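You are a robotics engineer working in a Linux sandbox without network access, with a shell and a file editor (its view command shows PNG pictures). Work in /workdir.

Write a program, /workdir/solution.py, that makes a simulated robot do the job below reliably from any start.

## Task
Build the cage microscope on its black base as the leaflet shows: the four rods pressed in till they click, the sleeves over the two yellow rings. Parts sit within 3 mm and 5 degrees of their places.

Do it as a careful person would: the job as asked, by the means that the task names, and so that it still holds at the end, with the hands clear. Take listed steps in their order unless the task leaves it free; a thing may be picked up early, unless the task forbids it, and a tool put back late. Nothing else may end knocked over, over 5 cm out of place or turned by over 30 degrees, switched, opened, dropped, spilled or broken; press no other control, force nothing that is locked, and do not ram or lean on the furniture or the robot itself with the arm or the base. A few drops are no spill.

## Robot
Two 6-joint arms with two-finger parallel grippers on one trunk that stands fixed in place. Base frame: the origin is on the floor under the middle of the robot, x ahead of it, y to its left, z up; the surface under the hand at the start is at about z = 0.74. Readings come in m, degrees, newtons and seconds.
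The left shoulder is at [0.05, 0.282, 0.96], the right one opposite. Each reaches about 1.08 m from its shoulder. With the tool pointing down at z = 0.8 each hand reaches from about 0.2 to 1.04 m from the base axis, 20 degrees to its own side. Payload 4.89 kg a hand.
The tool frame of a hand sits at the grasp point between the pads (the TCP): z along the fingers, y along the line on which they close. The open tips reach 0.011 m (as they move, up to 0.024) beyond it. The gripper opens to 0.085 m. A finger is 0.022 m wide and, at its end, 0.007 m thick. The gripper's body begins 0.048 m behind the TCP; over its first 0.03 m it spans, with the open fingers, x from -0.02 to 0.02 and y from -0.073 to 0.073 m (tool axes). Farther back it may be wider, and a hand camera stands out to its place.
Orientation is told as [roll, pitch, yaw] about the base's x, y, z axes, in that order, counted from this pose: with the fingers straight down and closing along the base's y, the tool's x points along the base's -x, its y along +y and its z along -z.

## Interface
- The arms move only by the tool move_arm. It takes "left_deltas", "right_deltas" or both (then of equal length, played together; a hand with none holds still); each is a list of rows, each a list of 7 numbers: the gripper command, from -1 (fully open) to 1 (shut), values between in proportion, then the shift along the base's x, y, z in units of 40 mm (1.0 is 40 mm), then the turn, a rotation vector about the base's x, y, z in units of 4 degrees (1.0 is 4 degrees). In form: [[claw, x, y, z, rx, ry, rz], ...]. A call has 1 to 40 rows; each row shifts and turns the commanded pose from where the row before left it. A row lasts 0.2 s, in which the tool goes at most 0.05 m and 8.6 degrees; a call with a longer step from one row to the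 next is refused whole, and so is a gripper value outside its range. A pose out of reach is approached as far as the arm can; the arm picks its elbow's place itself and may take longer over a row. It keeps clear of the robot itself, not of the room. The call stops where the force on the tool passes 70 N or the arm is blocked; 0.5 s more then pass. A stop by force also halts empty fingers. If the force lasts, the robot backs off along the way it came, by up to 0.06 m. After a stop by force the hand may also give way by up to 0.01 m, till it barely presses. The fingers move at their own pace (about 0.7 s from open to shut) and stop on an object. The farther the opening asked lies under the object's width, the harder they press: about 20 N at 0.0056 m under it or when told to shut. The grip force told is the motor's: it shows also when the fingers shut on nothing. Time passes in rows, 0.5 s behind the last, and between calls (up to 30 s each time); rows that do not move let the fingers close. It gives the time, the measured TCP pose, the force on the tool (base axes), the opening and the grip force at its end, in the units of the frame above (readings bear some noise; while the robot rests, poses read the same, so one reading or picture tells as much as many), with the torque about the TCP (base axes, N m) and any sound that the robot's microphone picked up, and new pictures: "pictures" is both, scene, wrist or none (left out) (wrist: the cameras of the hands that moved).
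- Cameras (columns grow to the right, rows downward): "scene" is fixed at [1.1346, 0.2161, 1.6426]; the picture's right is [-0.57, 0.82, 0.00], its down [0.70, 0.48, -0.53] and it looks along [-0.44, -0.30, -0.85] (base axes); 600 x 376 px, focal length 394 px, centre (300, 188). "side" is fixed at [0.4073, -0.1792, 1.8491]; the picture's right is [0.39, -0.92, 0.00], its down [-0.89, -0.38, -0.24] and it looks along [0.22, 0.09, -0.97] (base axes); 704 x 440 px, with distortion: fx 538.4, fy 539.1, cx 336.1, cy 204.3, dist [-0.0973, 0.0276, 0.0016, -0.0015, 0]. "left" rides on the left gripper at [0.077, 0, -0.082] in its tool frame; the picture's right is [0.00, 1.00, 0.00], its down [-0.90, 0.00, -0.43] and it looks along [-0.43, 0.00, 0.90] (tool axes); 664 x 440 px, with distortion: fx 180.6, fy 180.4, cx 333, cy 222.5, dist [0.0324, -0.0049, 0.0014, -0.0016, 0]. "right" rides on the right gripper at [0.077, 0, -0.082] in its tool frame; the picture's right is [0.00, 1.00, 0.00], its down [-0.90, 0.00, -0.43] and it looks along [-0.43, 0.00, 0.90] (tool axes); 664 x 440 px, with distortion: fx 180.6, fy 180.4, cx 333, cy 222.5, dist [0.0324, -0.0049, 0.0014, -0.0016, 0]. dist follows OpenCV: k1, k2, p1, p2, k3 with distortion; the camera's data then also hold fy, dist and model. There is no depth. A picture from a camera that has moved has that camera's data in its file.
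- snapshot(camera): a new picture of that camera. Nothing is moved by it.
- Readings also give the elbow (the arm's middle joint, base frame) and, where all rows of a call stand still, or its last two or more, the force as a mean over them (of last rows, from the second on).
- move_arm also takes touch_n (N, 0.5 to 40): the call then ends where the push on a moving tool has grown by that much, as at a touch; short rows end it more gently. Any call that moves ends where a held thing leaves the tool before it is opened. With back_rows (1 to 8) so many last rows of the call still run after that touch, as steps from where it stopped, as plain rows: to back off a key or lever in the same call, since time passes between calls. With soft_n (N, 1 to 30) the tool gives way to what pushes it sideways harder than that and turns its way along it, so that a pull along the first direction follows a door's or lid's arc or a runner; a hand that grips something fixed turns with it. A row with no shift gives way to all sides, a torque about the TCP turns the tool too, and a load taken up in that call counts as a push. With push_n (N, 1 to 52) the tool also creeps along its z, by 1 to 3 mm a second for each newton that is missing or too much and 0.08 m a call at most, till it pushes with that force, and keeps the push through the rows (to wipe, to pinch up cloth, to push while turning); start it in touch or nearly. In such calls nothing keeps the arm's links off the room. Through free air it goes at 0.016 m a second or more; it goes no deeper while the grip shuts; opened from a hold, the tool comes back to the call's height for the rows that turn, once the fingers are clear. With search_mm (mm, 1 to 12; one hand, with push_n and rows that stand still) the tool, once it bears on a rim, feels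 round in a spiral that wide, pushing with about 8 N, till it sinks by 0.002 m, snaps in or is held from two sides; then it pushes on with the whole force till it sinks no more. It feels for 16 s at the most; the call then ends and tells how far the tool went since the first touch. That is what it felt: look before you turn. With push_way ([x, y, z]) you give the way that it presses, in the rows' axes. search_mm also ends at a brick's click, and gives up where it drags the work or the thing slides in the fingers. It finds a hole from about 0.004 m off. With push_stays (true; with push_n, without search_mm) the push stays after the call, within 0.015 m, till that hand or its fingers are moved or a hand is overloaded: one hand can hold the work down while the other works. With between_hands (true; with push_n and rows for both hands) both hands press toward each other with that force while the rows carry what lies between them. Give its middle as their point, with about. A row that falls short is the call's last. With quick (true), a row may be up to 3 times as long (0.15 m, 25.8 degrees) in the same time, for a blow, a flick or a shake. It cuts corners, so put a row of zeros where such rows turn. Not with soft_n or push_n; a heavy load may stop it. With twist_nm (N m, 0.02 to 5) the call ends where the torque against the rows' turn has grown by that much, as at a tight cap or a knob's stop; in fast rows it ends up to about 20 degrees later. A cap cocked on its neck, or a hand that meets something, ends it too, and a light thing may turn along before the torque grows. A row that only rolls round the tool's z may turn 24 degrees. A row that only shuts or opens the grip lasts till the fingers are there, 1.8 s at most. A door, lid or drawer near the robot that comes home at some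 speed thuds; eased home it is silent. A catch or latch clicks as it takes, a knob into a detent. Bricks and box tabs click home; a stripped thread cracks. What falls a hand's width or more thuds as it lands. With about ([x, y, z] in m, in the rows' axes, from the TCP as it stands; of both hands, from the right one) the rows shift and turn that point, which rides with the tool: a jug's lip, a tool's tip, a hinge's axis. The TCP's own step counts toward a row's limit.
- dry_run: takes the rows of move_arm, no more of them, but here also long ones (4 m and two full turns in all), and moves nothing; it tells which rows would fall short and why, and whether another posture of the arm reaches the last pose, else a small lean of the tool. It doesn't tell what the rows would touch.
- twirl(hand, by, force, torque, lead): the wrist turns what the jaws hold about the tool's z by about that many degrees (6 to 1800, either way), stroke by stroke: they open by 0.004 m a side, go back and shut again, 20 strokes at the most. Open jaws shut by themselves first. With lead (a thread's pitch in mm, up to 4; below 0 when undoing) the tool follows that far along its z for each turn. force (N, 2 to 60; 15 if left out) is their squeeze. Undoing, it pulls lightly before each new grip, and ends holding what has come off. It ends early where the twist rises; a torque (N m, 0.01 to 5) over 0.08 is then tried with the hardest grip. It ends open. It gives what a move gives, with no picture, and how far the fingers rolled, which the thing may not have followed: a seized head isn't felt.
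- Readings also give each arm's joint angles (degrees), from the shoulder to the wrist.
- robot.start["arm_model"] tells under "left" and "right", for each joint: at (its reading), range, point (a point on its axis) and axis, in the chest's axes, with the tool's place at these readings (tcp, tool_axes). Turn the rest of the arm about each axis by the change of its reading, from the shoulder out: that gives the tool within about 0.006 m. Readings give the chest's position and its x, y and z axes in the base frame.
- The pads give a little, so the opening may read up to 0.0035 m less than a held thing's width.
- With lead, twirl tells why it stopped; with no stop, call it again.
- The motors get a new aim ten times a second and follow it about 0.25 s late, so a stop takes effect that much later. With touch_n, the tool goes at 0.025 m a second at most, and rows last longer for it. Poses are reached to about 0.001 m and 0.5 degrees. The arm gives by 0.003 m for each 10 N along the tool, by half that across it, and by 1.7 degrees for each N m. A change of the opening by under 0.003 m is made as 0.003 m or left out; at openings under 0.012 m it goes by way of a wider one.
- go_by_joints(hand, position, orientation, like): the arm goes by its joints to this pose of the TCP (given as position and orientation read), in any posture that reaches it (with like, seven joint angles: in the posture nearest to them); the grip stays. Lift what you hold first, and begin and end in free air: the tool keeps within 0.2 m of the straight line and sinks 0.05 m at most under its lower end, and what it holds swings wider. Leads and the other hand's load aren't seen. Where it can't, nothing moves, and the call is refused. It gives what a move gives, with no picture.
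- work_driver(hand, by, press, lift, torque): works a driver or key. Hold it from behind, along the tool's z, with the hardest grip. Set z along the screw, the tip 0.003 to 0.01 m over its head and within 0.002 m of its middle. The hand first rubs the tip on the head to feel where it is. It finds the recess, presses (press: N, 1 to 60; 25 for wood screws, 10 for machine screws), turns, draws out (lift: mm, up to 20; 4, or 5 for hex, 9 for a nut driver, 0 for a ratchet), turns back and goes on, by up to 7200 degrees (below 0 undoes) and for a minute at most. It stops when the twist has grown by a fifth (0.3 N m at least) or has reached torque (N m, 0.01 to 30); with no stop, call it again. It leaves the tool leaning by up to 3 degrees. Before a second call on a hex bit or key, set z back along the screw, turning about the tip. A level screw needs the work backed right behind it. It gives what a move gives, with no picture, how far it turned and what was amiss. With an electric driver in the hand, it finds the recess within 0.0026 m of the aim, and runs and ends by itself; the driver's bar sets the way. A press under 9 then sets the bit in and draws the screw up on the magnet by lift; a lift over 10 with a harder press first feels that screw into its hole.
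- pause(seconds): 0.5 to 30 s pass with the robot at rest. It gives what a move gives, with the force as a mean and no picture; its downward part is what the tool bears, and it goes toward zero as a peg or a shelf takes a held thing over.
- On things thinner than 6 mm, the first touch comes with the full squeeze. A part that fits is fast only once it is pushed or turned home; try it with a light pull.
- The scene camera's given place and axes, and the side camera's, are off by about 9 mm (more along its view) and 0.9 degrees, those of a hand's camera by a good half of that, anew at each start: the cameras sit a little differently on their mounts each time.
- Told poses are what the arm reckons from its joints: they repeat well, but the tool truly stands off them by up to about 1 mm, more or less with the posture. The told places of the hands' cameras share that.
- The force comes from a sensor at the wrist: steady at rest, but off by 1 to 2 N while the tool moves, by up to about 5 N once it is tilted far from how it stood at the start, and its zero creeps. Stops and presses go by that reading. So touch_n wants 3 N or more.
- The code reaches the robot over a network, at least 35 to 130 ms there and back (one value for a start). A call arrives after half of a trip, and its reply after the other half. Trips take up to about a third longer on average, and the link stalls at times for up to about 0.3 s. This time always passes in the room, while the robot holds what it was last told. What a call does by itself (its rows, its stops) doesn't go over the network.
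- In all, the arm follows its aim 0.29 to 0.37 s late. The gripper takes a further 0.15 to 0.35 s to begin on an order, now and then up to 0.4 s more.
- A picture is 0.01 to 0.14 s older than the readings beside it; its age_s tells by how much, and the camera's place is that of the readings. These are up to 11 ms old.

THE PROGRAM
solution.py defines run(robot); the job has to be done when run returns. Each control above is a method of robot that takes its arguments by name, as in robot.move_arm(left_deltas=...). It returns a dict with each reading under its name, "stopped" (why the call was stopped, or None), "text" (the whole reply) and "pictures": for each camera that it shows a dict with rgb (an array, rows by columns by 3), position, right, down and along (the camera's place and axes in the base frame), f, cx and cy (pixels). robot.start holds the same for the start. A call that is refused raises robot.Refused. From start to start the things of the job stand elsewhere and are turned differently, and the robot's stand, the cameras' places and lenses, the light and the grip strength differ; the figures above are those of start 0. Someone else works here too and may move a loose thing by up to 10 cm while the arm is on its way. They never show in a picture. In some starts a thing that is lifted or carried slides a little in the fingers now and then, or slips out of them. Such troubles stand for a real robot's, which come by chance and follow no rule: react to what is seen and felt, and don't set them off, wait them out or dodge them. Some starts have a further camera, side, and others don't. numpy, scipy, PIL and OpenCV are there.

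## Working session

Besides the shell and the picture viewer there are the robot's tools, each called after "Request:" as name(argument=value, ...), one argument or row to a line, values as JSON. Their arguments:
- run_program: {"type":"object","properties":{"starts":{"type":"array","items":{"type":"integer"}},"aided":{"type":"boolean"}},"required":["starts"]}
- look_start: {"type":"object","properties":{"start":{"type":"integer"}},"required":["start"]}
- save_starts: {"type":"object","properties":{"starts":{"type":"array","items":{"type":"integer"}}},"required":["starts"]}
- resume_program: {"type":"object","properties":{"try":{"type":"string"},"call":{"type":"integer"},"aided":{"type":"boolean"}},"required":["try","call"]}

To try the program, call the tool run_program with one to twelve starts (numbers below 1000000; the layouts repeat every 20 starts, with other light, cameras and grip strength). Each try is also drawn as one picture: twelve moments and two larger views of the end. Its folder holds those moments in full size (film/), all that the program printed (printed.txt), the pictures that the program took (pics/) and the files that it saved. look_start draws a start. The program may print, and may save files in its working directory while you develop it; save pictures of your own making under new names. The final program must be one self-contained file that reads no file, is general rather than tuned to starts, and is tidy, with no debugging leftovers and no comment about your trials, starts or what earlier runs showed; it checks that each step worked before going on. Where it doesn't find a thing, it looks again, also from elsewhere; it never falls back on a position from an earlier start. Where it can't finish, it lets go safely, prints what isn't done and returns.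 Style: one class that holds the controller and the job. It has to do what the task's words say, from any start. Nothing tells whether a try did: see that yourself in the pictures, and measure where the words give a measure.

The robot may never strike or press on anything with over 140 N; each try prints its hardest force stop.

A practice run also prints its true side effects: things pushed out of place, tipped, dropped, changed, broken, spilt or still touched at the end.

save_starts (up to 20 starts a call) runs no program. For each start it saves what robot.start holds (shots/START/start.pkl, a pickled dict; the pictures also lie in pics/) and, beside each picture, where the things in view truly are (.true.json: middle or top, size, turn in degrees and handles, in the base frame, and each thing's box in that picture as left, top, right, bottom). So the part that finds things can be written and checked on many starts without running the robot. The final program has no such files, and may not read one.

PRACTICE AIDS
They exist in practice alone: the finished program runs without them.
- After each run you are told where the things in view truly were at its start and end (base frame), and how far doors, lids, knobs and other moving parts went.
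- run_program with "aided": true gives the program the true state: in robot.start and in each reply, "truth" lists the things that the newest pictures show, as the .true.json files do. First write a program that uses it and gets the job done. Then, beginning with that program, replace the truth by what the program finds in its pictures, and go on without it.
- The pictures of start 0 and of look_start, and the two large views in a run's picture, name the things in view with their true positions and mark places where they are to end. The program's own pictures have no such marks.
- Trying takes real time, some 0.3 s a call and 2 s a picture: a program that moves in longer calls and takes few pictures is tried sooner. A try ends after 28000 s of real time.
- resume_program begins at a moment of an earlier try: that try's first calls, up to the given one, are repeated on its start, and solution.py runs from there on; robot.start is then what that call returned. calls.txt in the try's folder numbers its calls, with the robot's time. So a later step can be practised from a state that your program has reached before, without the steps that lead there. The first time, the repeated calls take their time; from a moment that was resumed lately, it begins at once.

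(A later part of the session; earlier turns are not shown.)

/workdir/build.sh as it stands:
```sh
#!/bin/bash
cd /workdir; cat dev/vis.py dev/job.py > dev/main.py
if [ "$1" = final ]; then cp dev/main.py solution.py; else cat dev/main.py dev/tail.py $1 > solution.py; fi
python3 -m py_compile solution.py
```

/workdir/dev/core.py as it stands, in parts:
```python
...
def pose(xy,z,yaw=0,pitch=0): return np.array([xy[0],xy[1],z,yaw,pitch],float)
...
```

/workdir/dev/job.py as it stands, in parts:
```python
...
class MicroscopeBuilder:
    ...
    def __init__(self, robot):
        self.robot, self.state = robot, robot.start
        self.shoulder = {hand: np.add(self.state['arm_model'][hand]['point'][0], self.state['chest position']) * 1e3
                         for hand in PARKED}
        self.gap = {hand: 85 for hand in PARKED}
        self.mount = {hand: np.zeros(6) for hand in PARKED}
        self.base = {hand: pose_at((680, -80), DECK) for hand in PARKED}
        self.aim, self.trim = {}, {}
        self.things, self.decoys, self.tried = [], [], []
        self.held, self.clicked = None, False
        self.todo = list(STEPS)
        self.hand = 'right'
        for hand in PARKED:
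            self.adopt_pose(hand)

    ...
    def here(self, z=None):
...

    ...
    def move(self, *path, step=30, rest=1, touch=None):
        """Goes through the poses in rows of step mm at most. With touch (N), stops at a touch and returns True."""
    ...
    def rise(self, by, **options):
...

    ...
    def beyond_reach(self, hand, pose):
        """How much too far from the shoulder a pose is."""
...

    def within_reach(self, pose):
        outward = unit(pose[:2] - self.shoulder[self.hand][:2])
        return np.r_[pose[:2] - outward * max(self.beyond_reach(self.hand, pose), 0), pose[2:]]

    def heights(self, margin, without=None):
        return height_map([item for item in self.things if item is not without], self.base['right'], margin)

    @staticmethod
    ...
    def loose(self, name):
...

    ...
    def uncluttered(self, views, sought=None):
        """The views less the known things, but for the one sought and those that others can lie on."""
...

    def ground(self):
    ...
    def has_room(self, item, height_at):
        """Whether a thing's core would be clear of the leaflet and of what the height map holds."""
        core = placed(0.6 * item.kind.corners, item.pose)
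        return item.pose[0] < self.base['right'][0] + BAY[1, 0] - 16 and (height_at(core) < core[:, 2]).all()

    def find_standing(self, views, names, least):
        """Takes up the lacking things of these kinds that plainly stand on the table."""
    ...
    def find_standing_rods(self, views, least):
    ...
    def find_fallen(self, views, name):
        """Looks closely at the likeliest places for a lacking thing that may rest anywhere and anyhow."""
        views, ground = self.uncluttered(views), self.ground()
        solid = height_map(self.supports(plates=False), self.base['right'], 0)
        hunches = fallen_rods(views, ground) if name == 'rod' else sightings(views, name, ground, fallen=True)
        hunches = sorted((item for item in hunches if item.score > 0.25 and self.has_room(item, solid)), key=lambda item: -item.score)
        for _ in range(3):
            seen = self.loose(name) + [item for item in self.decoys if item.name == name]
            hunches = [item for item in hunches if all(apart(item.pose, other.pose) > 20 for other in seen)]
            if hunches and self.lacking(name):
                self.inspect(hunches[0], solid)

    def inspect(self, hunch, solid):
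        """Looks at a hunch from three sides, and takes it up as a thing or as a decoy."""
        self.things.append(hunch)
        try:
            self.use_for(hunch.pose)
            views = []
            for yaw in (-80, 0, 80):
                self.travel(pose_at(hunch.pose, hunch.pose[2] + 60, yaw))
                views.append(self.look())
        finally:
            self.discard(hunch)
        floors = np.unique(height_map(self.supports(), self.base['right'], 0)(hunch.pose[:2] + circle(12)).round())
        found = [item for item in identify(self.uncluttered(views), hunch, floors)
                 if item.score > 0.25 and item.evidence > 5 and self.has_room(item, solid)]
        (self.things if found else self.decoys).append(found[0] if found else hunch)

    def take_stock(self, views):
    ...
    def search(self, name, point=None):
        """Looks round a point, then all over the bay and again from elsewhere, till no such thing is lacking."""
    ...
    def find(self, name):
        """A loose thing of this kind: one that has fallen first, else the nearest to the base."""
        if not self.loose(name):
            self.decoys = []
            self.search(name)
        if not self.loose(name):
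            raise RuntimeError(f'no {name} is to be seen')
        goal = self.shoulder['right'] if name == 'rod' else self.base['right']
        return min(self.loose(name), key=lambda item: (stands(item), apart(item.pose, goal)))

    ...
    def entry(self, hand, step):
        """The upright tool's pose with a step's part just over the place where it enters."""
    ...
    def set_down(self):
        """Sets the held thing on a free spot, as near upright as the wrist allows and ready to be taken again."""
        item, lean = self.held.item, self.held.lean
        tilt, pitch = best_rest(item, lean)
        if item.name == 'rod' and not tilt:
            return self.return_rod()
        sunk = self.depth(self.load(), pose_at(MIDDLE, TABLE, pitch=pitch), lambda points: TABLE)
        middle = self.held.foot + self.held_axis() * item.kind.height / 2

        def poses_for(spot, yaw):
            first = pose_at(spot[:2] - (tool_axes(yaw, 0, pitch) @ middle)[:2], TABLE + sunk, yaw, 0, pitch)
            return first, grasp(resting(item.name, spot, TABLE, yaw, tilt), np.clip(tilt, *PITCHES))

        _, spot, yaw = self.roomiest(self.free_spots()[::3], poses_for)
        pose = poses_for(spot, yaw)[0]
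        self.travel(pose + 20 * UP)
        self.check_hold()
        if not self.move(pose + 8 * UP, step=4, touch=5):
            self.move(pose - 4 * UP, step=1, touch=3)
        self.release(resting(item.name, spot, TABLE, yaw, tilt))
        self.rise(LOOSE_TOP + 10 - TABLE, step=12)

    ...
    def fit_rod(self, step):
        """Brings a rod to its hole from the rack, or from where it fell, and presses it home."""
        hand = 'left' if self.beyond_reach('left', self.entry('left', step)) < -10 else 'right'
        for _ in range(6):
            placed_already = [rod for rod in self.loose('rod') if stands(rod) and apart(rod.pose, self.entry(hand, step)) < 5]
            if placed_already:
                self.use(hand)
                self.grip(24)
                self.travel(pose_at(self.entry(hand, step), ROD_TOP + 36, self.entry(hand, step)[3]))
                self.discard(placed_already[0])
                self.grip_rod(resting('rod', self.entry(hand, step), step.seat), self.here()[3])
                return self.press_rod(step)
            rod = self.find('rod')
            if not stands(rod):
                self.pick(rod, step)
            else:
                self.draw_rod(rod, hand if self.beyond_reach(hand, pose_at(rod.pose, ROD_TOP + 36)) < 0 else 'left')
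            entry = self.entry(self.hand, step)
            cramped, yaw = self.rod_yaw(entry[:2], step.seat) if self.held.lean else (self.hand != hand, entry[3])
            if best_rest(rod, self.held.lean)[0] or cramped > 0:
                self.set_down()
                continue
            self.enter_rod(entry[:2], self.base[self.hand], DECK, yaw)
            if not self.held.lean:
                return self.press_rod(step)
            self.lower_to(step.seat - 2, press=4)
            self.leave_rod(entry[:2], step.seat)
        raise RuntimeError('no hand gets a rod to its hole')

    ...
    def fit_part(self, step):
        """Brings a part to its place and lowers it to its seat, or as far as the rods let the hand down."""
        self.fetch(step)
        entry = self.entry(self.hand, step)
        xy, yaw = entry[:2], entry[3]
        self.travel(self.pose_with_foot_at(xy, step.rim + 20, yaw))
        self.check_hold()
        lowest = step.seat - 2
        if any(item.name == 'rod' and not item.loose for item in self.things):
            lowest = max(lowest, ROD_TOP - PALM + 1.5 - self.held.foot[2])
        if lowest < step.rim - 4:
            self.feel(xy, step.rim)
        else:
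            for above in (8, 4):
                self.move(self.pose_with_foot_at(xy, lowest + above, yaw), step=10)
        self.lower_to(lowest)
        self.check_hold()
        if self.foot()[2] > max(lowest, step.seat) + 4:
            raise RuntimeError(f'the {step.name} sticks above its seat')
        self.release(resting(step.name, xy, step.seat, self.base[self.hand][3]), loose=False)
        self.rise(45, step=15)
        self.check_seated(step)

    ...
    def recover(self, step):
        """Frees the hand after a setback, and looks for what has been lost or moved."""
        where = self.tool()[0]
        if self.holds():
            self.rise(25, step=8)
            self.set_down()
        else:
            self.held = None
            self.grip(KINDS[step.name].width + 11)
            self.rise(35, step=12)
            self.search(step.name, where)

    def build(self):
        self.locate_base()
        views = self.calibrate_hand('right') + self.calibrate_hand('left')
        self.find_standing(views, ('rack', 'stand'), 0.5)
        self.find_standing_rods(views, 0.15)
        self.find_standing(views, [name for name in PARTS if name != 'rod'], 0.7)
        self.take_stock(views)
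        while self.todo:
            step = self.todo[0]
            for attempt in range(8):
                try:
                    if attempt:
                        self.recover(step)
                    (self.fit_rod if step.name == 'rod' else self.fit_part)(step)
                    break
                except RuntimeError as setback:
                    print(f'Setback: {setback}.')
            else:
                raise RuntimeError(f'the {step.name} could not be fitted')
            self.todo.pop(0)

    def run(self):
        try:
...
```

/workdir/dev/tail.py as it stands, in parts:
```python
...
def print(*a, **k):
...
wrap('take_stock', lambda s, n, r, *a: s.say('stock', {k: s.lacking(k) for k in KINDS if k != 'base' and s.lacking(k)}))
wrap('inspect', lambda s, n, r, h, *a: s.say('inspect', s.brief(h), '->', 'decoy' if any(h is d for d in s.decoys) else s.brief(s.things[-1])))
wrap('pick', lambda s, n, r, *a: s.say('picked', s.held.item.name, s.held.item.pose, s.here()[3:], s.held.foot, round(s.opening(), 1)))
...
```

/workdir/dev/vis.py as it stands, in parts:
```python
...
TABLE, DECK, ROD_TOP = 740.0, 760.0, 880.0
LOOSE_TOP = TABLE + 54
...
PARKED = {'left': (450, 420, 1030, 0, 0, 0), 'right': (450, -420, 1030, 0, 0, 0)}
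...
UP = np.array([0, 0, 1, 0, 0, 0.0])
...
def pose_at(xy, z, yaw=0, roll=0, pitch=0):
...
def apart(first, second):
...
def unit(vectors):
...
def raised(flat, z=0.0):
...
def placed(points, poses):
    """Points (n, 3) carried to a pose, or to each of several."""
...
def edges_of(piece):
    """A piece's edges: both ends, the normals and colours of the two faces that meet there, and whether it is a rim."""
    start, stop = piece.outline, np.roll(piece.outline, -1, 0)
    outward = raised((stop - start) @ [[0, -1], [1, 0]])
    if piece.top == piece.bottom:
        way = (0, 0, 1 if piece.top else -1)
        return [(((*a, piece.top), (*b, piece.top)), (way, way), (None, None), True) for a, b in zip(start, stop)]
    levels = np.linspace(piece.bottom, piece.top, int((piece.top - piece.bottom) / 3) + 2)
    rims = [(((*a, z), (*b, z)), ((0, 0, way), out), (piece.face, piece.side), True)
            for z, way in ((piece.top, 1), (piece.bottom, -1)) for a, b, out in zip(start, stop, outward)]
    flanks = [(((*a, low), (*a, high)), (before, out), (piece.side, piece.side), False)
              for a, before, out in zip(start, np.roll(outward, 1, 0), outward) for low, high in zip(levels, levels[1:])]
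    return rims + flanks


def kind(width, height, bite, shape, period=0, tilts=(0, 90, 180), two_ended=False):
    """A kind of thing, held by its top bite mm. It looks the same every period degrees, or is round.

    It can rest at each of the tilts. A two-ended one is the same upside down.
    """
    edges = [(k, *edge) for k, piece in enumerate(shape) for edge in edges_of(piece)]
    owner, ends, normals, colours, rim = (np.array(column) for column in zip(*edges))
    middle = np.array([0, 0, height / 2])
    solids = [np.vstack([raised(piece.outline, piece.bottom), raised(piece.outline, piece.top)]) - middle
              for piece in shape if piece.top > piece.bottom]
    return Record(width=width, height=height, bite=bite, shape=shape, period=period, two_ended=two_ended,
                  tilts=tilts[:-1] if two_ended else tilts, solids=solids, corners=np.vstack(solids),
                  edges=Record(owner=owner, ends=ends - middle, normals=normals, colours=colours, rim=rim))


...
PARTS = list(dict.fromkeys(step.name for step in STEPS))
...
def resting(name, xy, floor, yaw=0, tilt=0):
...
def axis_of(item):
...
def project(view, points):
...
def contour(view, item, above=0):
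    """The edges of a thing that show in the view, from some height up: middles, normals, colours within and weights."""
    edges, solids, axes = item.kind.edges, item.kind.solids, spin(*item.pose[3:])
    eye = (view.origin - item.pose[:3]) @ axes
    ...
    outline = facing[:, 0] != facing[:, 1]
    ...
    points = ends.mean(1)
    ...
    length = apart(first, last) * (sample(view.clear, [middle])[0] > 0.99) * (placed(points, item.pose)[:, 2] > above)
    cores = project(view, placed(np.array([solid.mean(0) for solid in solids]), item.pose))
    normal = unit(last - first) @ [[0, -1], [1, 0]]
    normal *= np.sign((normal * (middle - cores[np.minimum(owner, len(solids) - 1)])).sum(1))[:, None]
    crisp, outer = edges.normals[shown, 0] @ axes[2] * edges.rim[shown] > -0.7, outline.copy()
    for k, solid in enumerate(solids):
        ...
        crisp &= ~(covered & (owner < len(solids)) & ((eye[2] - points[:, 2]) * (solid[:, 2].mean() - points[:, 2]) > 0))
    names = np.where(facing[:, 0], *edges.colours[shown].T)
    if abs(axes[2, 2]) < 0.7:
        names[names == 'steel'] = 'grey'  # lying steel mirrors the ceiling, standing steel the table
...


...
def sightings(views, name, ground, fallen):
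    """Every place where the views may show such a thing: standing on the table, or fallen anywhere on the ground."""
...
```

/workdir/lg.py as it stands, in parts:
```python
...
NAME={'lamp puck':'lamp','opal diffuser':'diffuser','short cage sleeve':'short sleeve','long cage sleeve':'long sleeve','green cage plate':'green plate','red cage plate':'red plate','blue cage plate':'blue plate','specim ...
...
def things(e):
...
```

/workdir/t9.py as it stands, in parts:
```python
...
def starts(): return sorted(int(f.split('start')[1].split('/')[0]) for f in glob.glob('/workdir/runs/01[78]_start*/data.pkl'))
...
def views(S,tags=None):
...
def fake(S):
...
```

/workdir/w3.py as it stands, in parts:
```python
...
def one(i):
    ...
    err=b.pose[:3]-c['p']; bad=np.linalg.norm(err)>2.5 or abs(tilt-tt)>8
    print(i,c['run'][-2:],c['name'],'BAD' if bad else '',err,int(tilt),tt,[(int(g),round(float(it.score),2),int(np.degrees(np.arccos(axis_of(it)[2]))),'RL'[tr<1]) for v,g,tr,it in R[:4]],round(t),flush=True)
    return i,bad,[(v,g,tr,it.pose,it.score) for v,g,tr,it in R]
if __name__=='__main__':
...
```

```bash
cd /workdir && python3 - <<'E'
s=open('dev/vis.py').read()
s=s.replace("""(way, way), (None, None), True) for a, b in zip(start, stop)]""","""(way, way), (piece.face, None), True) for a, b in zip(start, stop)]""")
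s=s.replace("""                  edges=Record(owner=owner, ends=ends - middle, normals=normals, colours=colours, rim=rim))""",
"""                  edges=Record(owner=owner, ends=ends - middle, core=cores[owner] - middle, normals=normals, colours=colours, rim=rim))""")
s=s.replace("""    solids = [np.vstack([raised(piece.outline, piece.bottom)""","""    cores = np.array([[*piece.outline.mean(0), (piece.bottom + piece.top) / 2] for piece in shape])
    solids = [np.vstack([raised(piece.outline, piece.bottom)""")
s=s.replace("""    cores = project(view, placed(np.array([solid.mean(0) for solid in solids]), item.pose))
    normal = unit(last - first) @ [[0, -1], [1, 0]]
    normal *= np.sign((normal * (middle - cores[np.minimum(owner, len(solids) - 1)])).sum(1))[:, None]
""","""    normal = unit(last - first) @ [[0, -1], [1, 0]]
    normal *= np.sign((normal * (middle - project(view, placed(edges.core[shown], item.pose)))).sum(1))[:, None]
""")
s=s.replace("""    names = np.where(facing[:, 0], *edges.colours[shown].T)
""","""    outer |= (owner >= len(solids)) & (abs(unit(eye)[2]) > 0.4)
    names = np.where(facing[:, 0], *edges.colours[shown].T)
""")
open('dev/vis.py','w').write(s)
E
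./build.sh; cat > t10.py <<'E'
from t9 import *
def one(S):
  V=views(S,('survey',)); B=V[0].base; x=fake(S); x.base={h:B for h in PARKED}; x.things=[resting('base',B,TABLE,B[3])]; x.things[0].loose=False
  x.find_standing(V, ('rack', 'stand'), 0.5); x.find_standing_rods(V, 0.15)
  T={(NAME[t['name']],tuple(t['centre'])):t for v in V for t in v.truth}
  W=x.uncluttered(V); g=x.ground(); out={}
  for name in PARTS:
    if name=='rod': continue
    F=sightings(W,name,g,False); tr=[np.array(c)*1e3 for (n,c),t in T.items() if n==name and t['tilt']<30]; al=[np.array(c)*1e3 for (n,c),t in T.items()]
    good=[max([f.score for f in F if apart(f.pose,c)<4],default=0) for c in tr]
    other=[f.score for f in F if all(apart(f.pose,c)>12 for c in tr) and any(apart(f.pose,c)<20 for c in al)]
    junk=[f.score for f in F if all(apart(f.pose,c)>20 for c in al)]
    out[name]=(min(good,default=1),max(other,default=0),max(junk,default=0))
  return out
if __name__=='__main__':
  from multiprocessing import Pool
  R=Pool(2).map(one,starts()); np.set_printoptions(precision=2); print(starts())
  for n in R[0]:
    a=np.array([r[n] for r in R]); print(f'{n:13}',a[:,0],'other',a[:,1].max().round(2),'junk',np.sort(a[:,2])[-3:])
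E
export OMP_NUM_THREADS=1 OPENBLAS_NUM_THREADS=1; time python3 t10.py; python3 w3.py | sort -n | cut -c1-150 | grep -E "BAD|lamp|objective|eyepiece|cell"
```

```text
[20, 21, 22, 23, 24, 25, 26, 27, 28, 29, 30, 31, 32, 34]
lamp          [0.63 0.6  0.62 0.59 0.65 0.67 0.65 0.62 0.63 0.83 0.61 0.57 0.61 0.62] other 0.26 junk [0.14 0.15 0.16]
diffuser      [0.94 0.88 0.91 0.93 0.75 0.93 0.95 0.9  0.95 0.94 0.89 0.93 0.93 0.91] other 0.43 junk [0.37 0.37 0.38]
short sleeve  [0.77 0.73 0.81 0.84 0.84 0.77 0.77 0.67 0.86 0.79 0.82 0.85 0.81 0.67] other 0.57 junk [0.45 0.45 0.46]
green plate   [0.93 0.81 0.87 0.89 0.86 0.93 0.93 0.95 0.97 0.96 0.84 0.91 0.66 0.85] other 0.0 junk [0. 0. 0.]
cell          [0.96 0.91 0.96 0.95 0.94 0.92 0.95 0.9  0.94 0.96 0.95 0.92 0.95 0.9 ] other 0.2 junk [0.18 0.18 0.2 ]
red plate     [0.87 0.92 0.94 0.94 0.71 0.95 0.9  0.97 0.85 0.93 0.92 0.94 0.96 0.96] other 0.15 junk [0.   0.   0.12]
objective     [0.67 0.7  0.66 0.61 0.57 0.71 0.73 0.71 0.57 0.47 0.72 0.71 0.38 0.68] other 0.54 junk [0.44 0.45 0.46]
long sleeve   [0.68 0.73 0.79 0.64 0.7  0.73 0.6  0.59 0.61 0.8  0.61 0.81 0.79 0.58] other 0.39 junk [0.26 0.28 0.29]
blue plate    [0.91 0.79 0.9  0.87 0.89 0.96 0.82 0.9  0.93 0.93 0.91 0.91 0.8  0.97] other 0.0 junk [0. 0. 0.]
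draw tube     [1.   0.73 0.86 0.88 0.83 0.79 0.86 0.94 0.92 0.83 0.73 0.87 0.68 1.  ] other 0.43 junk [0.31 0.31 0.33]
eyepiece      [0.8  0.79 0.87 0.82 0.81 0.78 0.85 0.89 0.8  0.71 0.76 0.88 0.88 0.8 ] other 0.43 junk [0.34 0.35 0.36]
cover         [0.82 0.65 0.83 0.85 0.78 0.85 0.92 0.62 0.9  0.96 0.96 0.63 0.83 0.85] other 0.0 junk [0. 0. 0.]
real	1m28.540s
user	2m32.261s
sys	0m0.438s
multiprocessing.pool.RemoteTraceback: 
"""
Traceback (most recent call last):
  File "/workdir/w3.py", line 10, in one
    b=R[0][-1]; tilt=np.degrees(np.arccos(axis_of(b)[2])); tt=c['truth']['tilt'] if c['truth'] else -1
      ~~~~^^^^
TypeError: 'types.SimpleNamespace' object is not subscriptable
"""

The above exception was the direct cause of the following exception:

Traceback (most recent call last):
  File "/workdir/w3.py", line 17, in <module>
    R=[r for r in Pool(2).map(one,range(len(C)),1) if r]
                  ~~~~~~~~~~~^^^^^^^^^^^^^^^^^^^^^
TypeError: 'types.SimpleNamespace' object is not subscriptable
```

```bash
cd /workdir && python3 - <<'E'
s=open('w3.py').read()
s=s.replace("b=R[0][-1]","b=R[0]").replace("[(int(g),round(float(it.score),2),int(np.degrees(np.arccos(axis_of(it)[2]))),'RL'[tr<1]) for v,g,tr,it in R[:4]]","[(int(it.evidence),round(float(it.score),2),int(np.degrees(np.arccos(axis_of(it)[2])))) for it in R[:4]]").replace("return i,bad,[(v,g,tr,it.pose,it.score) for v,g,tr,it in R]","return i")
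open('w3.py','w').write(s)
s=open('dev/job.py').read()
s=s.replace("if name != 'rod'], 0.7)","if name != 'rod'], 0.56)")
s=s.replace("""            seen = self.loose(name) + [item for item in self.decoys if item.name == name]
            hunches = [item for item in hunches if all(apart(item.pose, other.pose) > 20 for other in seen)]
""","""            spent = [(item, 1) for item in self.loose(name)] + [entry for entry in self.doubts if entry[0].name == name]
            hunches = [item for item in hunches if sum(doubt for other, doubt in spent if apart(item.pose, other.pose) < 20) < 1]
""")
s=s.replace("""        (self.things if found else self.decoys).append(found[0] if found else hunch)
""","""        self.things += found[:1]
        self.doubts.append((hunch, 0.4 if found else 1))
""")
s=s.replace("Looks at a hunch from three sides, and takes it up as a thing or as a decoy.","Looks at a hunch from three sides. A place that shows nothing, or keeps coming up, is not looked at again.")
s=s.replace("self.things, self.decoys, self.tried","self.things, self.doubts, self.tried").replace("self.decoys = []","self.doubts = []")
s=s.replace("            self.todo.pop(0)\n","            self.todo.pop(0)\n            self.doubts, self.tried = [], []\n")
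open('dev/job.py','w').write(s)
s=open('dev/tail.py').read()
s=s.replace("'decoy' if any(h is d for d in s.decoys)","'decoy' if s.doubts[-1][1] == 1")
open('dev/tail.py','w').write(s)
E
./build.sh; export OMP_NUM_THREADS=1 OPENBLAS_NUM_THREADS=1;  python3 w3.py | sort -n | cut -c1-150 | grep -E "BAD|lamp|objective|eyepiece|cell"
```

```text
0 21 lamp  [0.4 1.7 0. ] 89 90 [(49, 0.59, 89), (44, 0.65, 90), (7, 0.4, 160), (5, 0.26, 16)] 1
9 21 cell  [0.3 0.8 0.5] 0 0 [(81, 0.87, 0), (65, 0.87, 1), (60, 0.86, 174), (54, 0.77, 14)] 2
12 21 objective  [-2.  -0.5  1. ] 79 79 [(7, 0.38, 79), (6, 0.35, 82), (1, 0.19, 176), (0, 0.04, 10)] 2
14 21 eyepiece  [-1.6  0.5 -0.9] 89 90 [(25, 0.58, 89), (20, 0.57, 89), (0, 0.33, 174), (0, 0.23, 3)] 2
16 28 cell  [ 0.2 -0.2  0.5] 0 0 [(68, 0.94, 0), (55, 0.94, 0), (48, 0.91, 10), (36, 0.96, 178)] 2
20 28 objective  [ 0.7 -0.6  1. ] 79 79 [(12, 0.34, 79), (9, 0.3, 84), (3, 0.16, 11), (2, 0.11, 176)] 2
23 28 eyepiece  [ 0.9 -0.3 -0.9] 89 90 [(25, 0.47, 89), (20, 0.47, 89), (2, 0.32, 178), (0, 0.21, 17)] 2
24 34 lamp  [-0.5  0.6  0. ] 90 90 [(29, 0.61, 90), (22, 0.56, 93), (10, 0.41, 180), (9, 0.4, 166)] 1
31 34 cell  [-0.   0.6  0.5] 0 0 [(30, 0.77, 0), (24, 0.77, 0), (15, 0.6, 18), (10, 0.41, 180)] 3
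32 34 objective  [0.6 0.4 1. ] 79 79 [(8, 0.33, 79), (7, 0.36, 73), (2, 0.24, 177), (1, 0.16, 27)] 2
36 34 eyepiece  [ 0.2  0.2 -0.9] 90 90 [(20, 0.62, 90), (16, 0.62, 90), (-1, 0.21, 7), (-1, 0.13, 180)] 2
45 37 objective  [-0.6 -0.7  0.5] 0 0 [(41, 0.36, 0), (33, 0.36, 0), (13, 0.32, 79), (7, 0.3, 62)] 2
48 37 eyepiece  [-0.3 -1.3  0.1] 62 59 [(44, 0.69, 62), (4, 0.33, 17), (3, 0.36, 89), (3, 0.3, 9)] 5
```

Request:
run_program(
  starts=[20,27],
  aided=true,
)

```text
start 20: the program ran to its end; ended at 956 s after 450 calls; force stops 0; side effects: none; picture: runs/023_start20/film.png
truly, at the start (base frame, m): lamp puck middle [0.804, -0.368, 0.753], turned 24.0 degrees; opal diffuser middle [0.731, -0.004, 0.745], turned 6.0 degrees; short cage sleeve middle [0.841, -0.233, 0.752], turned 119.0 degrees; short cage sleeve middle [0.644, 0.25, 0.752], turned -80.0 degrees; green cage plate middle [0.822, 0.097, 0.745], turned -43.0 degrees; short cage sleeve middle [0.846, -0.2, 0.752], turned 170.0 degrees; short cage sleeve middle [0.884, -0.021, 0.752], turned 52.0 degrees; red cage plate middle [0.659, 0.079, 0.745], turned 147.0 degrees; long cage sleeve middle [0.68, 0.233, 0.757], turned 70.0 degrees; long cage sleeve middle [0.582, -0.152, 0.757], turned 22.0 degrees; blue cage plate middle [0.845, 0.252, 0.745], turned -26.0 degrees; specimen cell middle [0.659, -0.469, 0.747], turned 109.0 degrees; cage objective middle [0.564, -0.095, 0.756], turned -129.0 degrees; draw tube middle [0.715, -0.478, 0.755], turned 174.0 degrees; cage eyepiece middle [0.658, -0.194, 0.76], turned 101.0 degrees; eyepiece cover middle [0.835, -0.025, 0.746], turned -154.0 degrees
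truly, at the end (base frame, m): lamp puck middle [0.765, -0.121, 0.758], turned 24.0 degrees; opal diffuser middle [0.765, -0.12, 0.768], turned 7.0 degrees; short cage sleeve middle [0.745, -0.1, 0.773], turned 84.0 degrees; short cage sleeve middle [0.745, -0.101, 0.807], turned -123.0 degrees; green cage plate middle [0.765, -0.121, 0.79], turned 0.0 degrees; short cage sleeve middle [0.785, -0.14, 0.772], turned 77.0 degrees; short cage sleeve middle [0.785, -0.14, 0.807], turned 11.0 degrees; red cage plate middle [0.765, -0.12, 0.825], turned 180.0 degrees; long cage sleeve middle [0.745, -0.101, 0.847], turned 25.0 degrees; long cage sleeve middle [0.785, -0.14, 0.847], turned -24.0 degrees; blue cage plate middle [0.765, -0.12, 0.87], turned -90.0 degrees; specimen cell middle [0.766, -0.121, 0.796], turned 105.0 degrees; cage objective middle [0.765, -0.12, 0.825], turned -129.0 degrees; draw tube middle [0.764, -0.12, 0.888], turned 34.0 degrees; cage eyepiece middle [0.764, -0.12, 0.917], turned 101.0 degrees; eyepiece cover middle [0.765, -0.12, 0.934], turned -154.0 degrees
The microscope is built.
cpu 38

start 27: the program ran to its end; ended at 300 s after 144 calls; force stops 0; side effects: none; picture: runs/023_start27/film.png
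truly, at the start (base frame, m): lamp puck middle [0.648, -0.325, 0.753], turned -141.0 degrees; opal diffuser middle [0.856, -0.379, 0.745], turned 139.0 degrees; short cage sleeve middle [0.597, 0.071, 0.752], turned 152.0 degrees; short cage sleeve middle [0.728, -0.05, 0.752], turned -97.0 degrees; green cage plate middle [0.668, -0.003, 0.745], turned 100.0 degrees; short cage sleeve middle [0.771, 0.23, 0.752], turned 72.0 degrees; short cage sleeve middle [0.831, 0.172, 0.752], turned -119.0 degrees; red cage plate middle [0.854, 0.239, 0.745], turned -72.0 degrees; long cage sleeve middle [0.582, -0.028, 0.757], turned 123.0 degrees; long cage sleeve middle [0.708, 0.177, 0.757], turned -43.0 degrees; blue cage plate middle [0.845, 0.044, 0.745], turned -14.0 degrees; specimen cell middle [0.676, -0.232, 0.747], turned 41.0 degrees; cage objective middle [0.589, -0.286, 0.756], turned -171.0 degrees; draw tube middle [0.859, -0.267, 0.767], turned -46.0 degrees; cage eyepiece middle [0.822, -0.478, 0.76], turned 86.0 degrees; eyepiece cover middle [0.784, -0.38, 0.746], turned -111.0 degrees
truly, at the end (base frame, m): lamp puck middle [0.765, -0.17, 0.758], turned -141.0 degrees; opal diffuser middle [0.765, -0.17, 0.768], turned 139.0 degrees; short cage sleeve middle [0.597, 0.071, 0.752], turned 152.0 degrees; short cage sleeve middle [0.728, -0.05, 0.752], turned -97.0 degrees; green cage plate middle [0.668, -0.003, 0.745], turned 100.0 degrees; short cage sleeve middle [0.771, 0.23, 0.752], turned 72.0 degrees; short cage sleeve middle [0.831, 0.172, 0.752], turned -119.0 degrees; red cage plate middle [0.854, 0.239, 0.745], turned -72.0 degrees; long cage sleeve middle [0.582, -0.028, 0.757], turned 123.0 degrees; long cage sleeve middle [0.708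, 0.177, 0.757], turned -43.0 degrees; blue cage plate middle [0.845, 0.044, 0.745], turned -14.0 degrees; specimen cell middle [0.676, -0.232, 0.747], turned 41.0 degrees; cage objective middle [0.589, -0.286, 0.756], turned -171.0 degrees; draw tube middle [0.859, -0.267, 0.767], turned -46.0 degrees; cage eyepiece middle [0.822, -0.478, 0.76], turned 86.0 degrees; eyepiece cover middle [0.784, -0.38, 0.746], turned -111.0 degrees
[135 s4] Setback: the arm fell short of its aim.
[137 s4] Setback: the arm fell short of its aim.
[138 s4] Setback: the arm fell short of its aim.
[139 s4] Setback: the arm fell short of its aim.
[140 s4] Setback: the arm fell short of its aim.
[141 s4] Setback: the arm fell short of its aim.
[142 s4] Setback: the arm fell short of its aim.
[143 s4] Setback: the arm fell short of its aim.
Stopped: the rod could not be fitted. Not done: rod, rod, short sleeve, short sleeve, green plate, cell, short sleeve, short sleeve, red plate, objective, lon
cpu 15
```

```bash
cd /workdir && grep -v "  down" runs/023_start20/dbg.txt | cut -c1-200; tail -32 runs/023_start27/dbg.txt | cut -c1-200; sed -n 128,140p runs/023_start27/calls.txt | cut -c1-600
```

```text
[25 t47 r] cal [-1.7  3.3 -2.5 -0.3  0.1 -0. ] [ 764.7 -120.4  760.    -0.1]
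[48 t94 l] cal [ 1.4 -5.2  1.8 -0.3 -0.5 -0.2] [ 764.4 -120.7  760.    -0. ]
[55 t140 r] inspect draw tube [ 714.  -478.4  754.9  264.7    0.    90. ] s0.92 e0 -> draw tube [ 714.3 -477.9  754.9  263.7    0.    90. ] s0.90 e178
[55 t140 r] stock {}
[62 t154 r] picked lamp [ 803.8 -368.1  753.     0.     0.     0. ] [0. 0. 0.] [ 0.3 -0.  40.9] 23.9
[66 t162 r]   in after 0 [0.4 0.1] [ 0.3 -0.  40.9]
[78 t188 l] picked diffuser [730.2  -3.9 745.5   0.    0.    0. ] [0. 0. 0.] [-0.1  0.  25.5] 30.4
[85 t203 l]   in after 3 [-0.3  0.4] [-0.1  0.  25.5]
[99 t235 r] drew rod [683.6 179.4 813.    0.    0.    1.1] [-0.1 -0.  93.7]
[105 t247 r] sighted [ -1.1  -0.  127.2] -0.5
[109 t256 r]   in after 0 [-1.   0.6] [ -1.1  -0.  127.2]
[120 t276 r] heard: snap
[133 t304 l] drew rod [728.  179.5 813.    0.    0.    1. ] [ 0.4  0.  92.8]
[140 t320 l]   in after 0 [ 0.2 -0.1] [ 0.4  0.  92.8]
[143 t327 l] heard: snap
[155 t349 l] drew rod [773.1 179.4 813.    0.    0.    0.9] [ 0.2 -0.  93. ]
[161 t362 l] sighted [ -0.6  -0.  112.4] -0.5
[165 t371 l]   in after 0 [-0.3 -0.4] [ -0.6  -0.  112.4]
[177 t393 l] heard: snap
[189 t416 l] drew rod [818.2 179.1 813.    0.    0.    0.9] [ 0.   0.  92.9]
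[196 t432 l]   in after 0 [ 0.2 -0.2] [ 0.   0.  93.1]
[199 t439 l] heard: snap
[210 t463 r] picked short sleeve [ 846.2 -200.   752.5   45.     0.     0. ] [45.  0.  0.] [ 0.2  0.  34.6] 13.6
[216 t478 r]   in after 2 [ 0.3 -0.3] [ 0.2  0.  34.6]
[228 t499 r] picked short sleeve [ 840.3 -233.7  752.5    0.     0.     0. ] [0. 0. 0.] [-0.1 -0.  34.8] 14.0
[234 t513 r]   in after 2 [-0.  -0.2] [-0.1 -0.  34.8]
[247 t543 l] picked green plate [821.1  97.  745.  -43.4   0.    0. ] [-43.4   0.    0. ] [ 0.3 -0.  22.1] 54.1
[251 t552 l]   in after 0 [ 0.1 -0. ] [ 0.3 -0.  22.1]
[264 t580 r] picked cell [ 659.2 -469.2  747.5    0.     0.     0. ] [0. 0. 0.] [ 0.2  0.  34.9] 26.9
[278 t605 r] picked short sleeve [883.8 -21.6 752.5   0.    0.    0. ] [0. 0. 0.] [ 0.3 -0.  34.2] 14.0
[282 t614 r]   in after 0 [-0.  -0.3] [ 0.3 -0.  34.2]
[295 t641 l] picked short sleeve [643.4 249.4 752.5   0.    0.    0. ] [0. 0. 0.] [ 0.4  0.  34.3] 13.6
[304 t665 l]   in after 5 [-0.5  0.8] [ 0.4  0.  34.3]
[316 t688 l] picked red plate [658.6  78.8 745.  -33.5   0.    0. ] [-33.5   0.    0. ] [ 0.3  0.  21.9] 54.1
[320 t697 l]   in after 0 [0.1 0.2] [ 0.3  0.  21.9]
[332 t718 l] picked objective [563.6 -95.1 756.5   0.    0.    0. ] [0. 0. 0.] [ 0.2 -0.  45.6] 26.9
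[336 t728 l]   in after 0 [0.3 0.7] [ 0.2 -0.  45.6]
[349 t754 r] picked long sleeve [ 581.4 -151.8  757.5    0.     0.     0. ] [0. 0. 0.] [ 0.2 -0.  44.6] 14.0
[353 t763 r]   in after 0 [0.1 0. ] [ 0.2 -0.  44.6]
[366 t789 l] picked long sleeve [678.7 232.2 757.5   0.    0.    0. ] [0. 0. 0.] [-0. -0. 45.] 14.0
[370 t800 l]   in after 0 [0.1 1.1] [-0. -0. 45.]
[382 t822 l] picked blue plate [844.7 251.8 745.   64.    0.    0. ] [64.  0.  0.] [-0.1  0.  22.8] 54.1
[386 t833 l]   in after 0 [0.1 0.6] [-0.1  0.  22.8]
[398 t858 r] picked draw tube [ 714.5 -477.7  754.9   83.4    0.   -90. ] [ 83.4   0.  -35. ] [-34.9   0.   39.3] 29.2
[403 t873 r] did set_down [ 606.8 -280.4  854.8    0.     0.    55. ] draw tube [ 594.7 -280.4  767.     0.     0.     0. ] s0.70 e0
[410 t883 r] picked draw tube [ 593.7 -279.8  767.     0.     0.     0. ] [0. 0. 0.] [-0.2  0.  55.6] 29.2
[414 t893 r]   in after 0 [0.  0.6] [-0.2  0.  55.6]
[425 t909 r] picked eyepiece [ 658.4 -193.9  760.     0.     0.     0. ] [0. 0. 0.] [ 0.3  0.  44.4] 28.3
[429 t918 r]   in after 0 [0.4 0.5] [ 0.3  0.  44.4]
[441 t936 r] picked cover [834.9 -24.7 746.    0.    0.    0. ] [0. 0. 0.] [-0.4 -0.  25.4] 35.7
[445 t945 r]   in after 0 [ 0.  -0.1] [-0.4 -0.  25.4]
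The microscope is built.
cpu 38
[56 t127 r] picked lamp [ 648.5 -324.8  753.     0.     0.     0. ] [0. 0. 0.] [-1.   0.  41.2] 24.0
[62 t140 r]   in after 2 [-0.2 -0.4] [-1.   0.  41.2]
[63 t142 r]   down False 2.0 [-0.7 -0.6  3.4]
[73 t157 r] picked diffuser [ 856.3 -378.2  745.5    0.     0.     0. ] [0. 0. 0.] [ 0.   0.  25.4] 30.5
[77 t166 r]   in after 0 [-0.1  0.1] [ 0.   0.  25.4]
[78 t168 r]   down True 2.8 [-0.6  0.   0.3]
[90 t190 r] drew rod [683.6 130.8 813.    0.    0.    1.3] [-0.4 -0.  93.3]
[97 t207 r]   in after 0 [ 0.1 -0. ] [-0.4  0.  93.2]
[98 t210 r]   down True 2.2 [-0.5 -0.2  1. ]
[101 t216 r] heard: snap
[113 t239 r] drew rod [728.1 130.8 813.    0.    0.    1. ] [-1.  -0.  93.8]
[122 t261 r]   in after 2 [0. 0.] [-1.   0.  93.7]
[123 t264 r]   down False 2.4 [-0.9 -0.6  2.1]
[125 t267 r] heard: snap
[135 t284 r] at [772.4 129.6 915.9   0.1   0.4   0.9] ['draw_rod'] [-0.4  0.  -0.5] 24.0
[135 s4] Setback: the arm fell short of its aim.
[137 t286 r] at [771.3 129.1 926.7   0.1   0.5   0.8] ['recover'] [-0.4  0.2 -0.7] 16.8
[137 s4] Setback: the arm fell short of its aim.
[138 t288 r] at [769.5 127.9 938.3   0.1   0.7   0.3] ['recover'] [-0.2  0.  -0.7] 16.8
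[138 s4] Setback: the arm fell short of its aim.
[139 t289 r] at [768.6 126.6 949.8   0.1   0.8   0.2] ['recover'] [-0.7 -0.4 -0.7] 16.8
[139 s4] Setback: the arm fell short of its aim.
[140 t290 r] at [767.  126.  960.9   0.1   0.9  -0.2] ['recover'] [-0.5  0.1 -1. ] 16.8
[140 s4] Setback: the arm fell short of its aim.
[141 t291 r] at [765.8 124.2 971.8   0.1   1.   -0.4] ['recover'] [-0.4  0.  -1.4] 16.8
[141 s4] Setback: the arm fell short of its aim.
[142 t292 r] at [764.5 123.4 982.8   0.1   1.2  -0.8] ['recover'] [-0.7 -0.1 -1. ] 16.8
[142 s4] Setback: the arm fell short of its aim.
[143 t293 r] at [762.2 122.7 993.7   0.1   1.4  -1.1] ['recover'] [-0.7 -0.2 -1.3] 16.8
[143 s4] Setback: the arm fell short of its aim.
Stopped: the rod could not be fitted. Not done: rod, rod, short sleeve, short sleeve, green plate, cell, short sleeve, short sleeve, red plate, objective, long sleeve, long sleeve, blue plate, draw tu
cpu 15
128 272.3 s move_arm
129 273.8 s move_arm
130 277.6 s move_arm
131 277.7 s snapshot
132 281.3 s move_arm
133 281.4 s snapshot
134 282.8 s move_arm
135 283.8 s move_arm
136 285.3 s move_arm
137 286.4 s move_arm
138 287.6 s move_arm
139 288.7 s move_arm
140 289.8 s move_arm
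```

```bash
cd /workdir && cat kin.py; cat > r1.py <<'E'
from t9 import *
x=fake(27); print(x.shoulder)
for p in ([773,131,916,0,0,0],[773,131,916,0,0,1],[772.4,129.6,915.9,.1,.4,.9],[767,126,960.9,.1,.9,-.2],[762.2,122.7,993.7,.1,1.4,-1.1]):
    print(p,x.beyond_reach('right',np.array(p,float)))
m=x.state['arm_model']['right']
for k in m: print(k,np.round(m[k],3).tolist())
E
python3 r1.py
```

```text
import numpy as np
from scipy.spatial.transform import Rotation as Rot
def fk(m,q,chest):
    R=np.eye(3); t=np.zeros(3); ax=[];pt=[]
    for j in (0,1,3,4,5,6):
        a=R@np.array(m['axis'][j]); a/=np.linalg.norm(a); p=R@np.array(m['point'][j])+t
        ax.append(a);pt.append(p)
        Q=Rot.from_rotvec(a*np.radians(q[j]-m['at'][j])).as_matrix()
        R=Q@R; t=Q@(t-p)+p
    p=R@np.array(m['tcp'])+t; ax=np.array(ax); pt=np.array(pt)
    J=np.c_[np.cross(ax,p-pt),ax].T
    return p+chest,R@np.array(m['tool_axes']).T,J
{'left': array([ 60.2, 420.1, 959.9]), 'right': array([  60.2, -419.9,  959.9])}
[773, 131, 916, 0, 0, 0] 2.3308259440933625
[773, 131, 916, 0, 0, 1] 6.85367378671026
[772.4, 129.6, 915.9, 0.1, 0.4, 0.9] 4.126594199282749
[767, 126, 960.9, 0.1, 0.9, -0.2] 5.142640554384684
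[762.2, 122.7, 993.7, 0.1, 1.4, -1.1] 6.927482258094415
at [-2.98, 2.94, 0.0, 110.62, 113.65, 89.98, -2.99]
range [[-170.0, 170.0], [-95.0, 112.0], [0.0, 0.0], [2.0, 164.0], [-66.0, 273.0], [-170.0, 170.0], [-175.0, 175.0]]
point [[0.06, -0.42, 0.0], [0.067, -0.282, 0.0], [0.067, -0.282, 0.0], [0.082, -0.414, 0.424], [0.441, -0.433, 0.268], [0.448, -0.306, 0.268], [0.548, -0.311, 0.168]]
axis [[0.0, 0.0, 1.0], [0.052, 0.999, 0.0], [0.0, 0.0, 0.0], [0.052, 0.999, 0.0], [-0.052, -0.999, 0.0], [-0.999, 0.052, -0.002], [0.002, 0.0, -1.0]]Traceback (most recent call last):
  File "/workdir/r1.py", line 6, in <module>
    for k in m: print(k,np.round(m[k],3).tolist())
                        ~~~~~~~~^^^^^^^^
    return _wrapfunc(a, 'round', decimals=decimals, out=out)
    return _wrapit(obj, method, *args, **kwds)
    result = getattr(arr, method)(*args, **kwds)
numpy._core._exceptions._UFuncOutputCastingError: Cannot cast ufunc 'multiply' output from dtype('float64') to dtype('bool') with casting rule 'same_kind'
```

```bash
cd /workdir && python3 - <<'E'
s=open('dev/job.py').read()
s=s.replace("pose_at(rod.pose, ROD_TOP + 36)) < 0 else 'left')","pose_at(rod.pose, ROD_TOP + 36)) < -12 else 'left')")
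s=s.replace("""        return np.r_[pose[:2] - outward * max(self.beyond_reach(self.hand, pose), 0), pose[2:]]
""","""        return np.r_[pose[:2] - outward * max(self.beyond_reach(self.hand, pose), 0), pose[2:]]

    def lift(self, by):
        self.move(self.within_reach(self.here() + by * UP), step=12)
""")
s=s.replace("self.rise(25, step=8)","self.lift(25)").replace("self.rise(35, step=12)","self.lift(35)").replace("self.rise(LOOSE_TOP + 10 - TABLE, step=12)","self.lift(LOOSE_TOP + 10 - TABLE)").replace("self.rise(45, step=15)","self.lift(45)")
open('dev/job.py','w').write(s)
E
./build.sh; cat > ck.py <<'E'
"""usage: ck.py RUNPREFIX : end state from the last truth in the log + setbacks"""
import sys,glob,re
from lg import *
for d in sorted(glob.glob(f'/workdir/runs/{sys.argv[1]}_*')):
    print('==',d.split('/')[-1])
    for l in open(d+'/dbg.txt'):
        if re.search('Setback|inspect|did |sighted|Stopped|Error|\\] at |stock \\{.+\\}|heard: (?!snap)|dropp',l) or re.search(r'in after (\d\d|[7-9])',l): print('  ',l.rstrip()[:int(sys.argv[2]) if len(sys.argv)>2 else 170])
E
```

```text
(no output)
```

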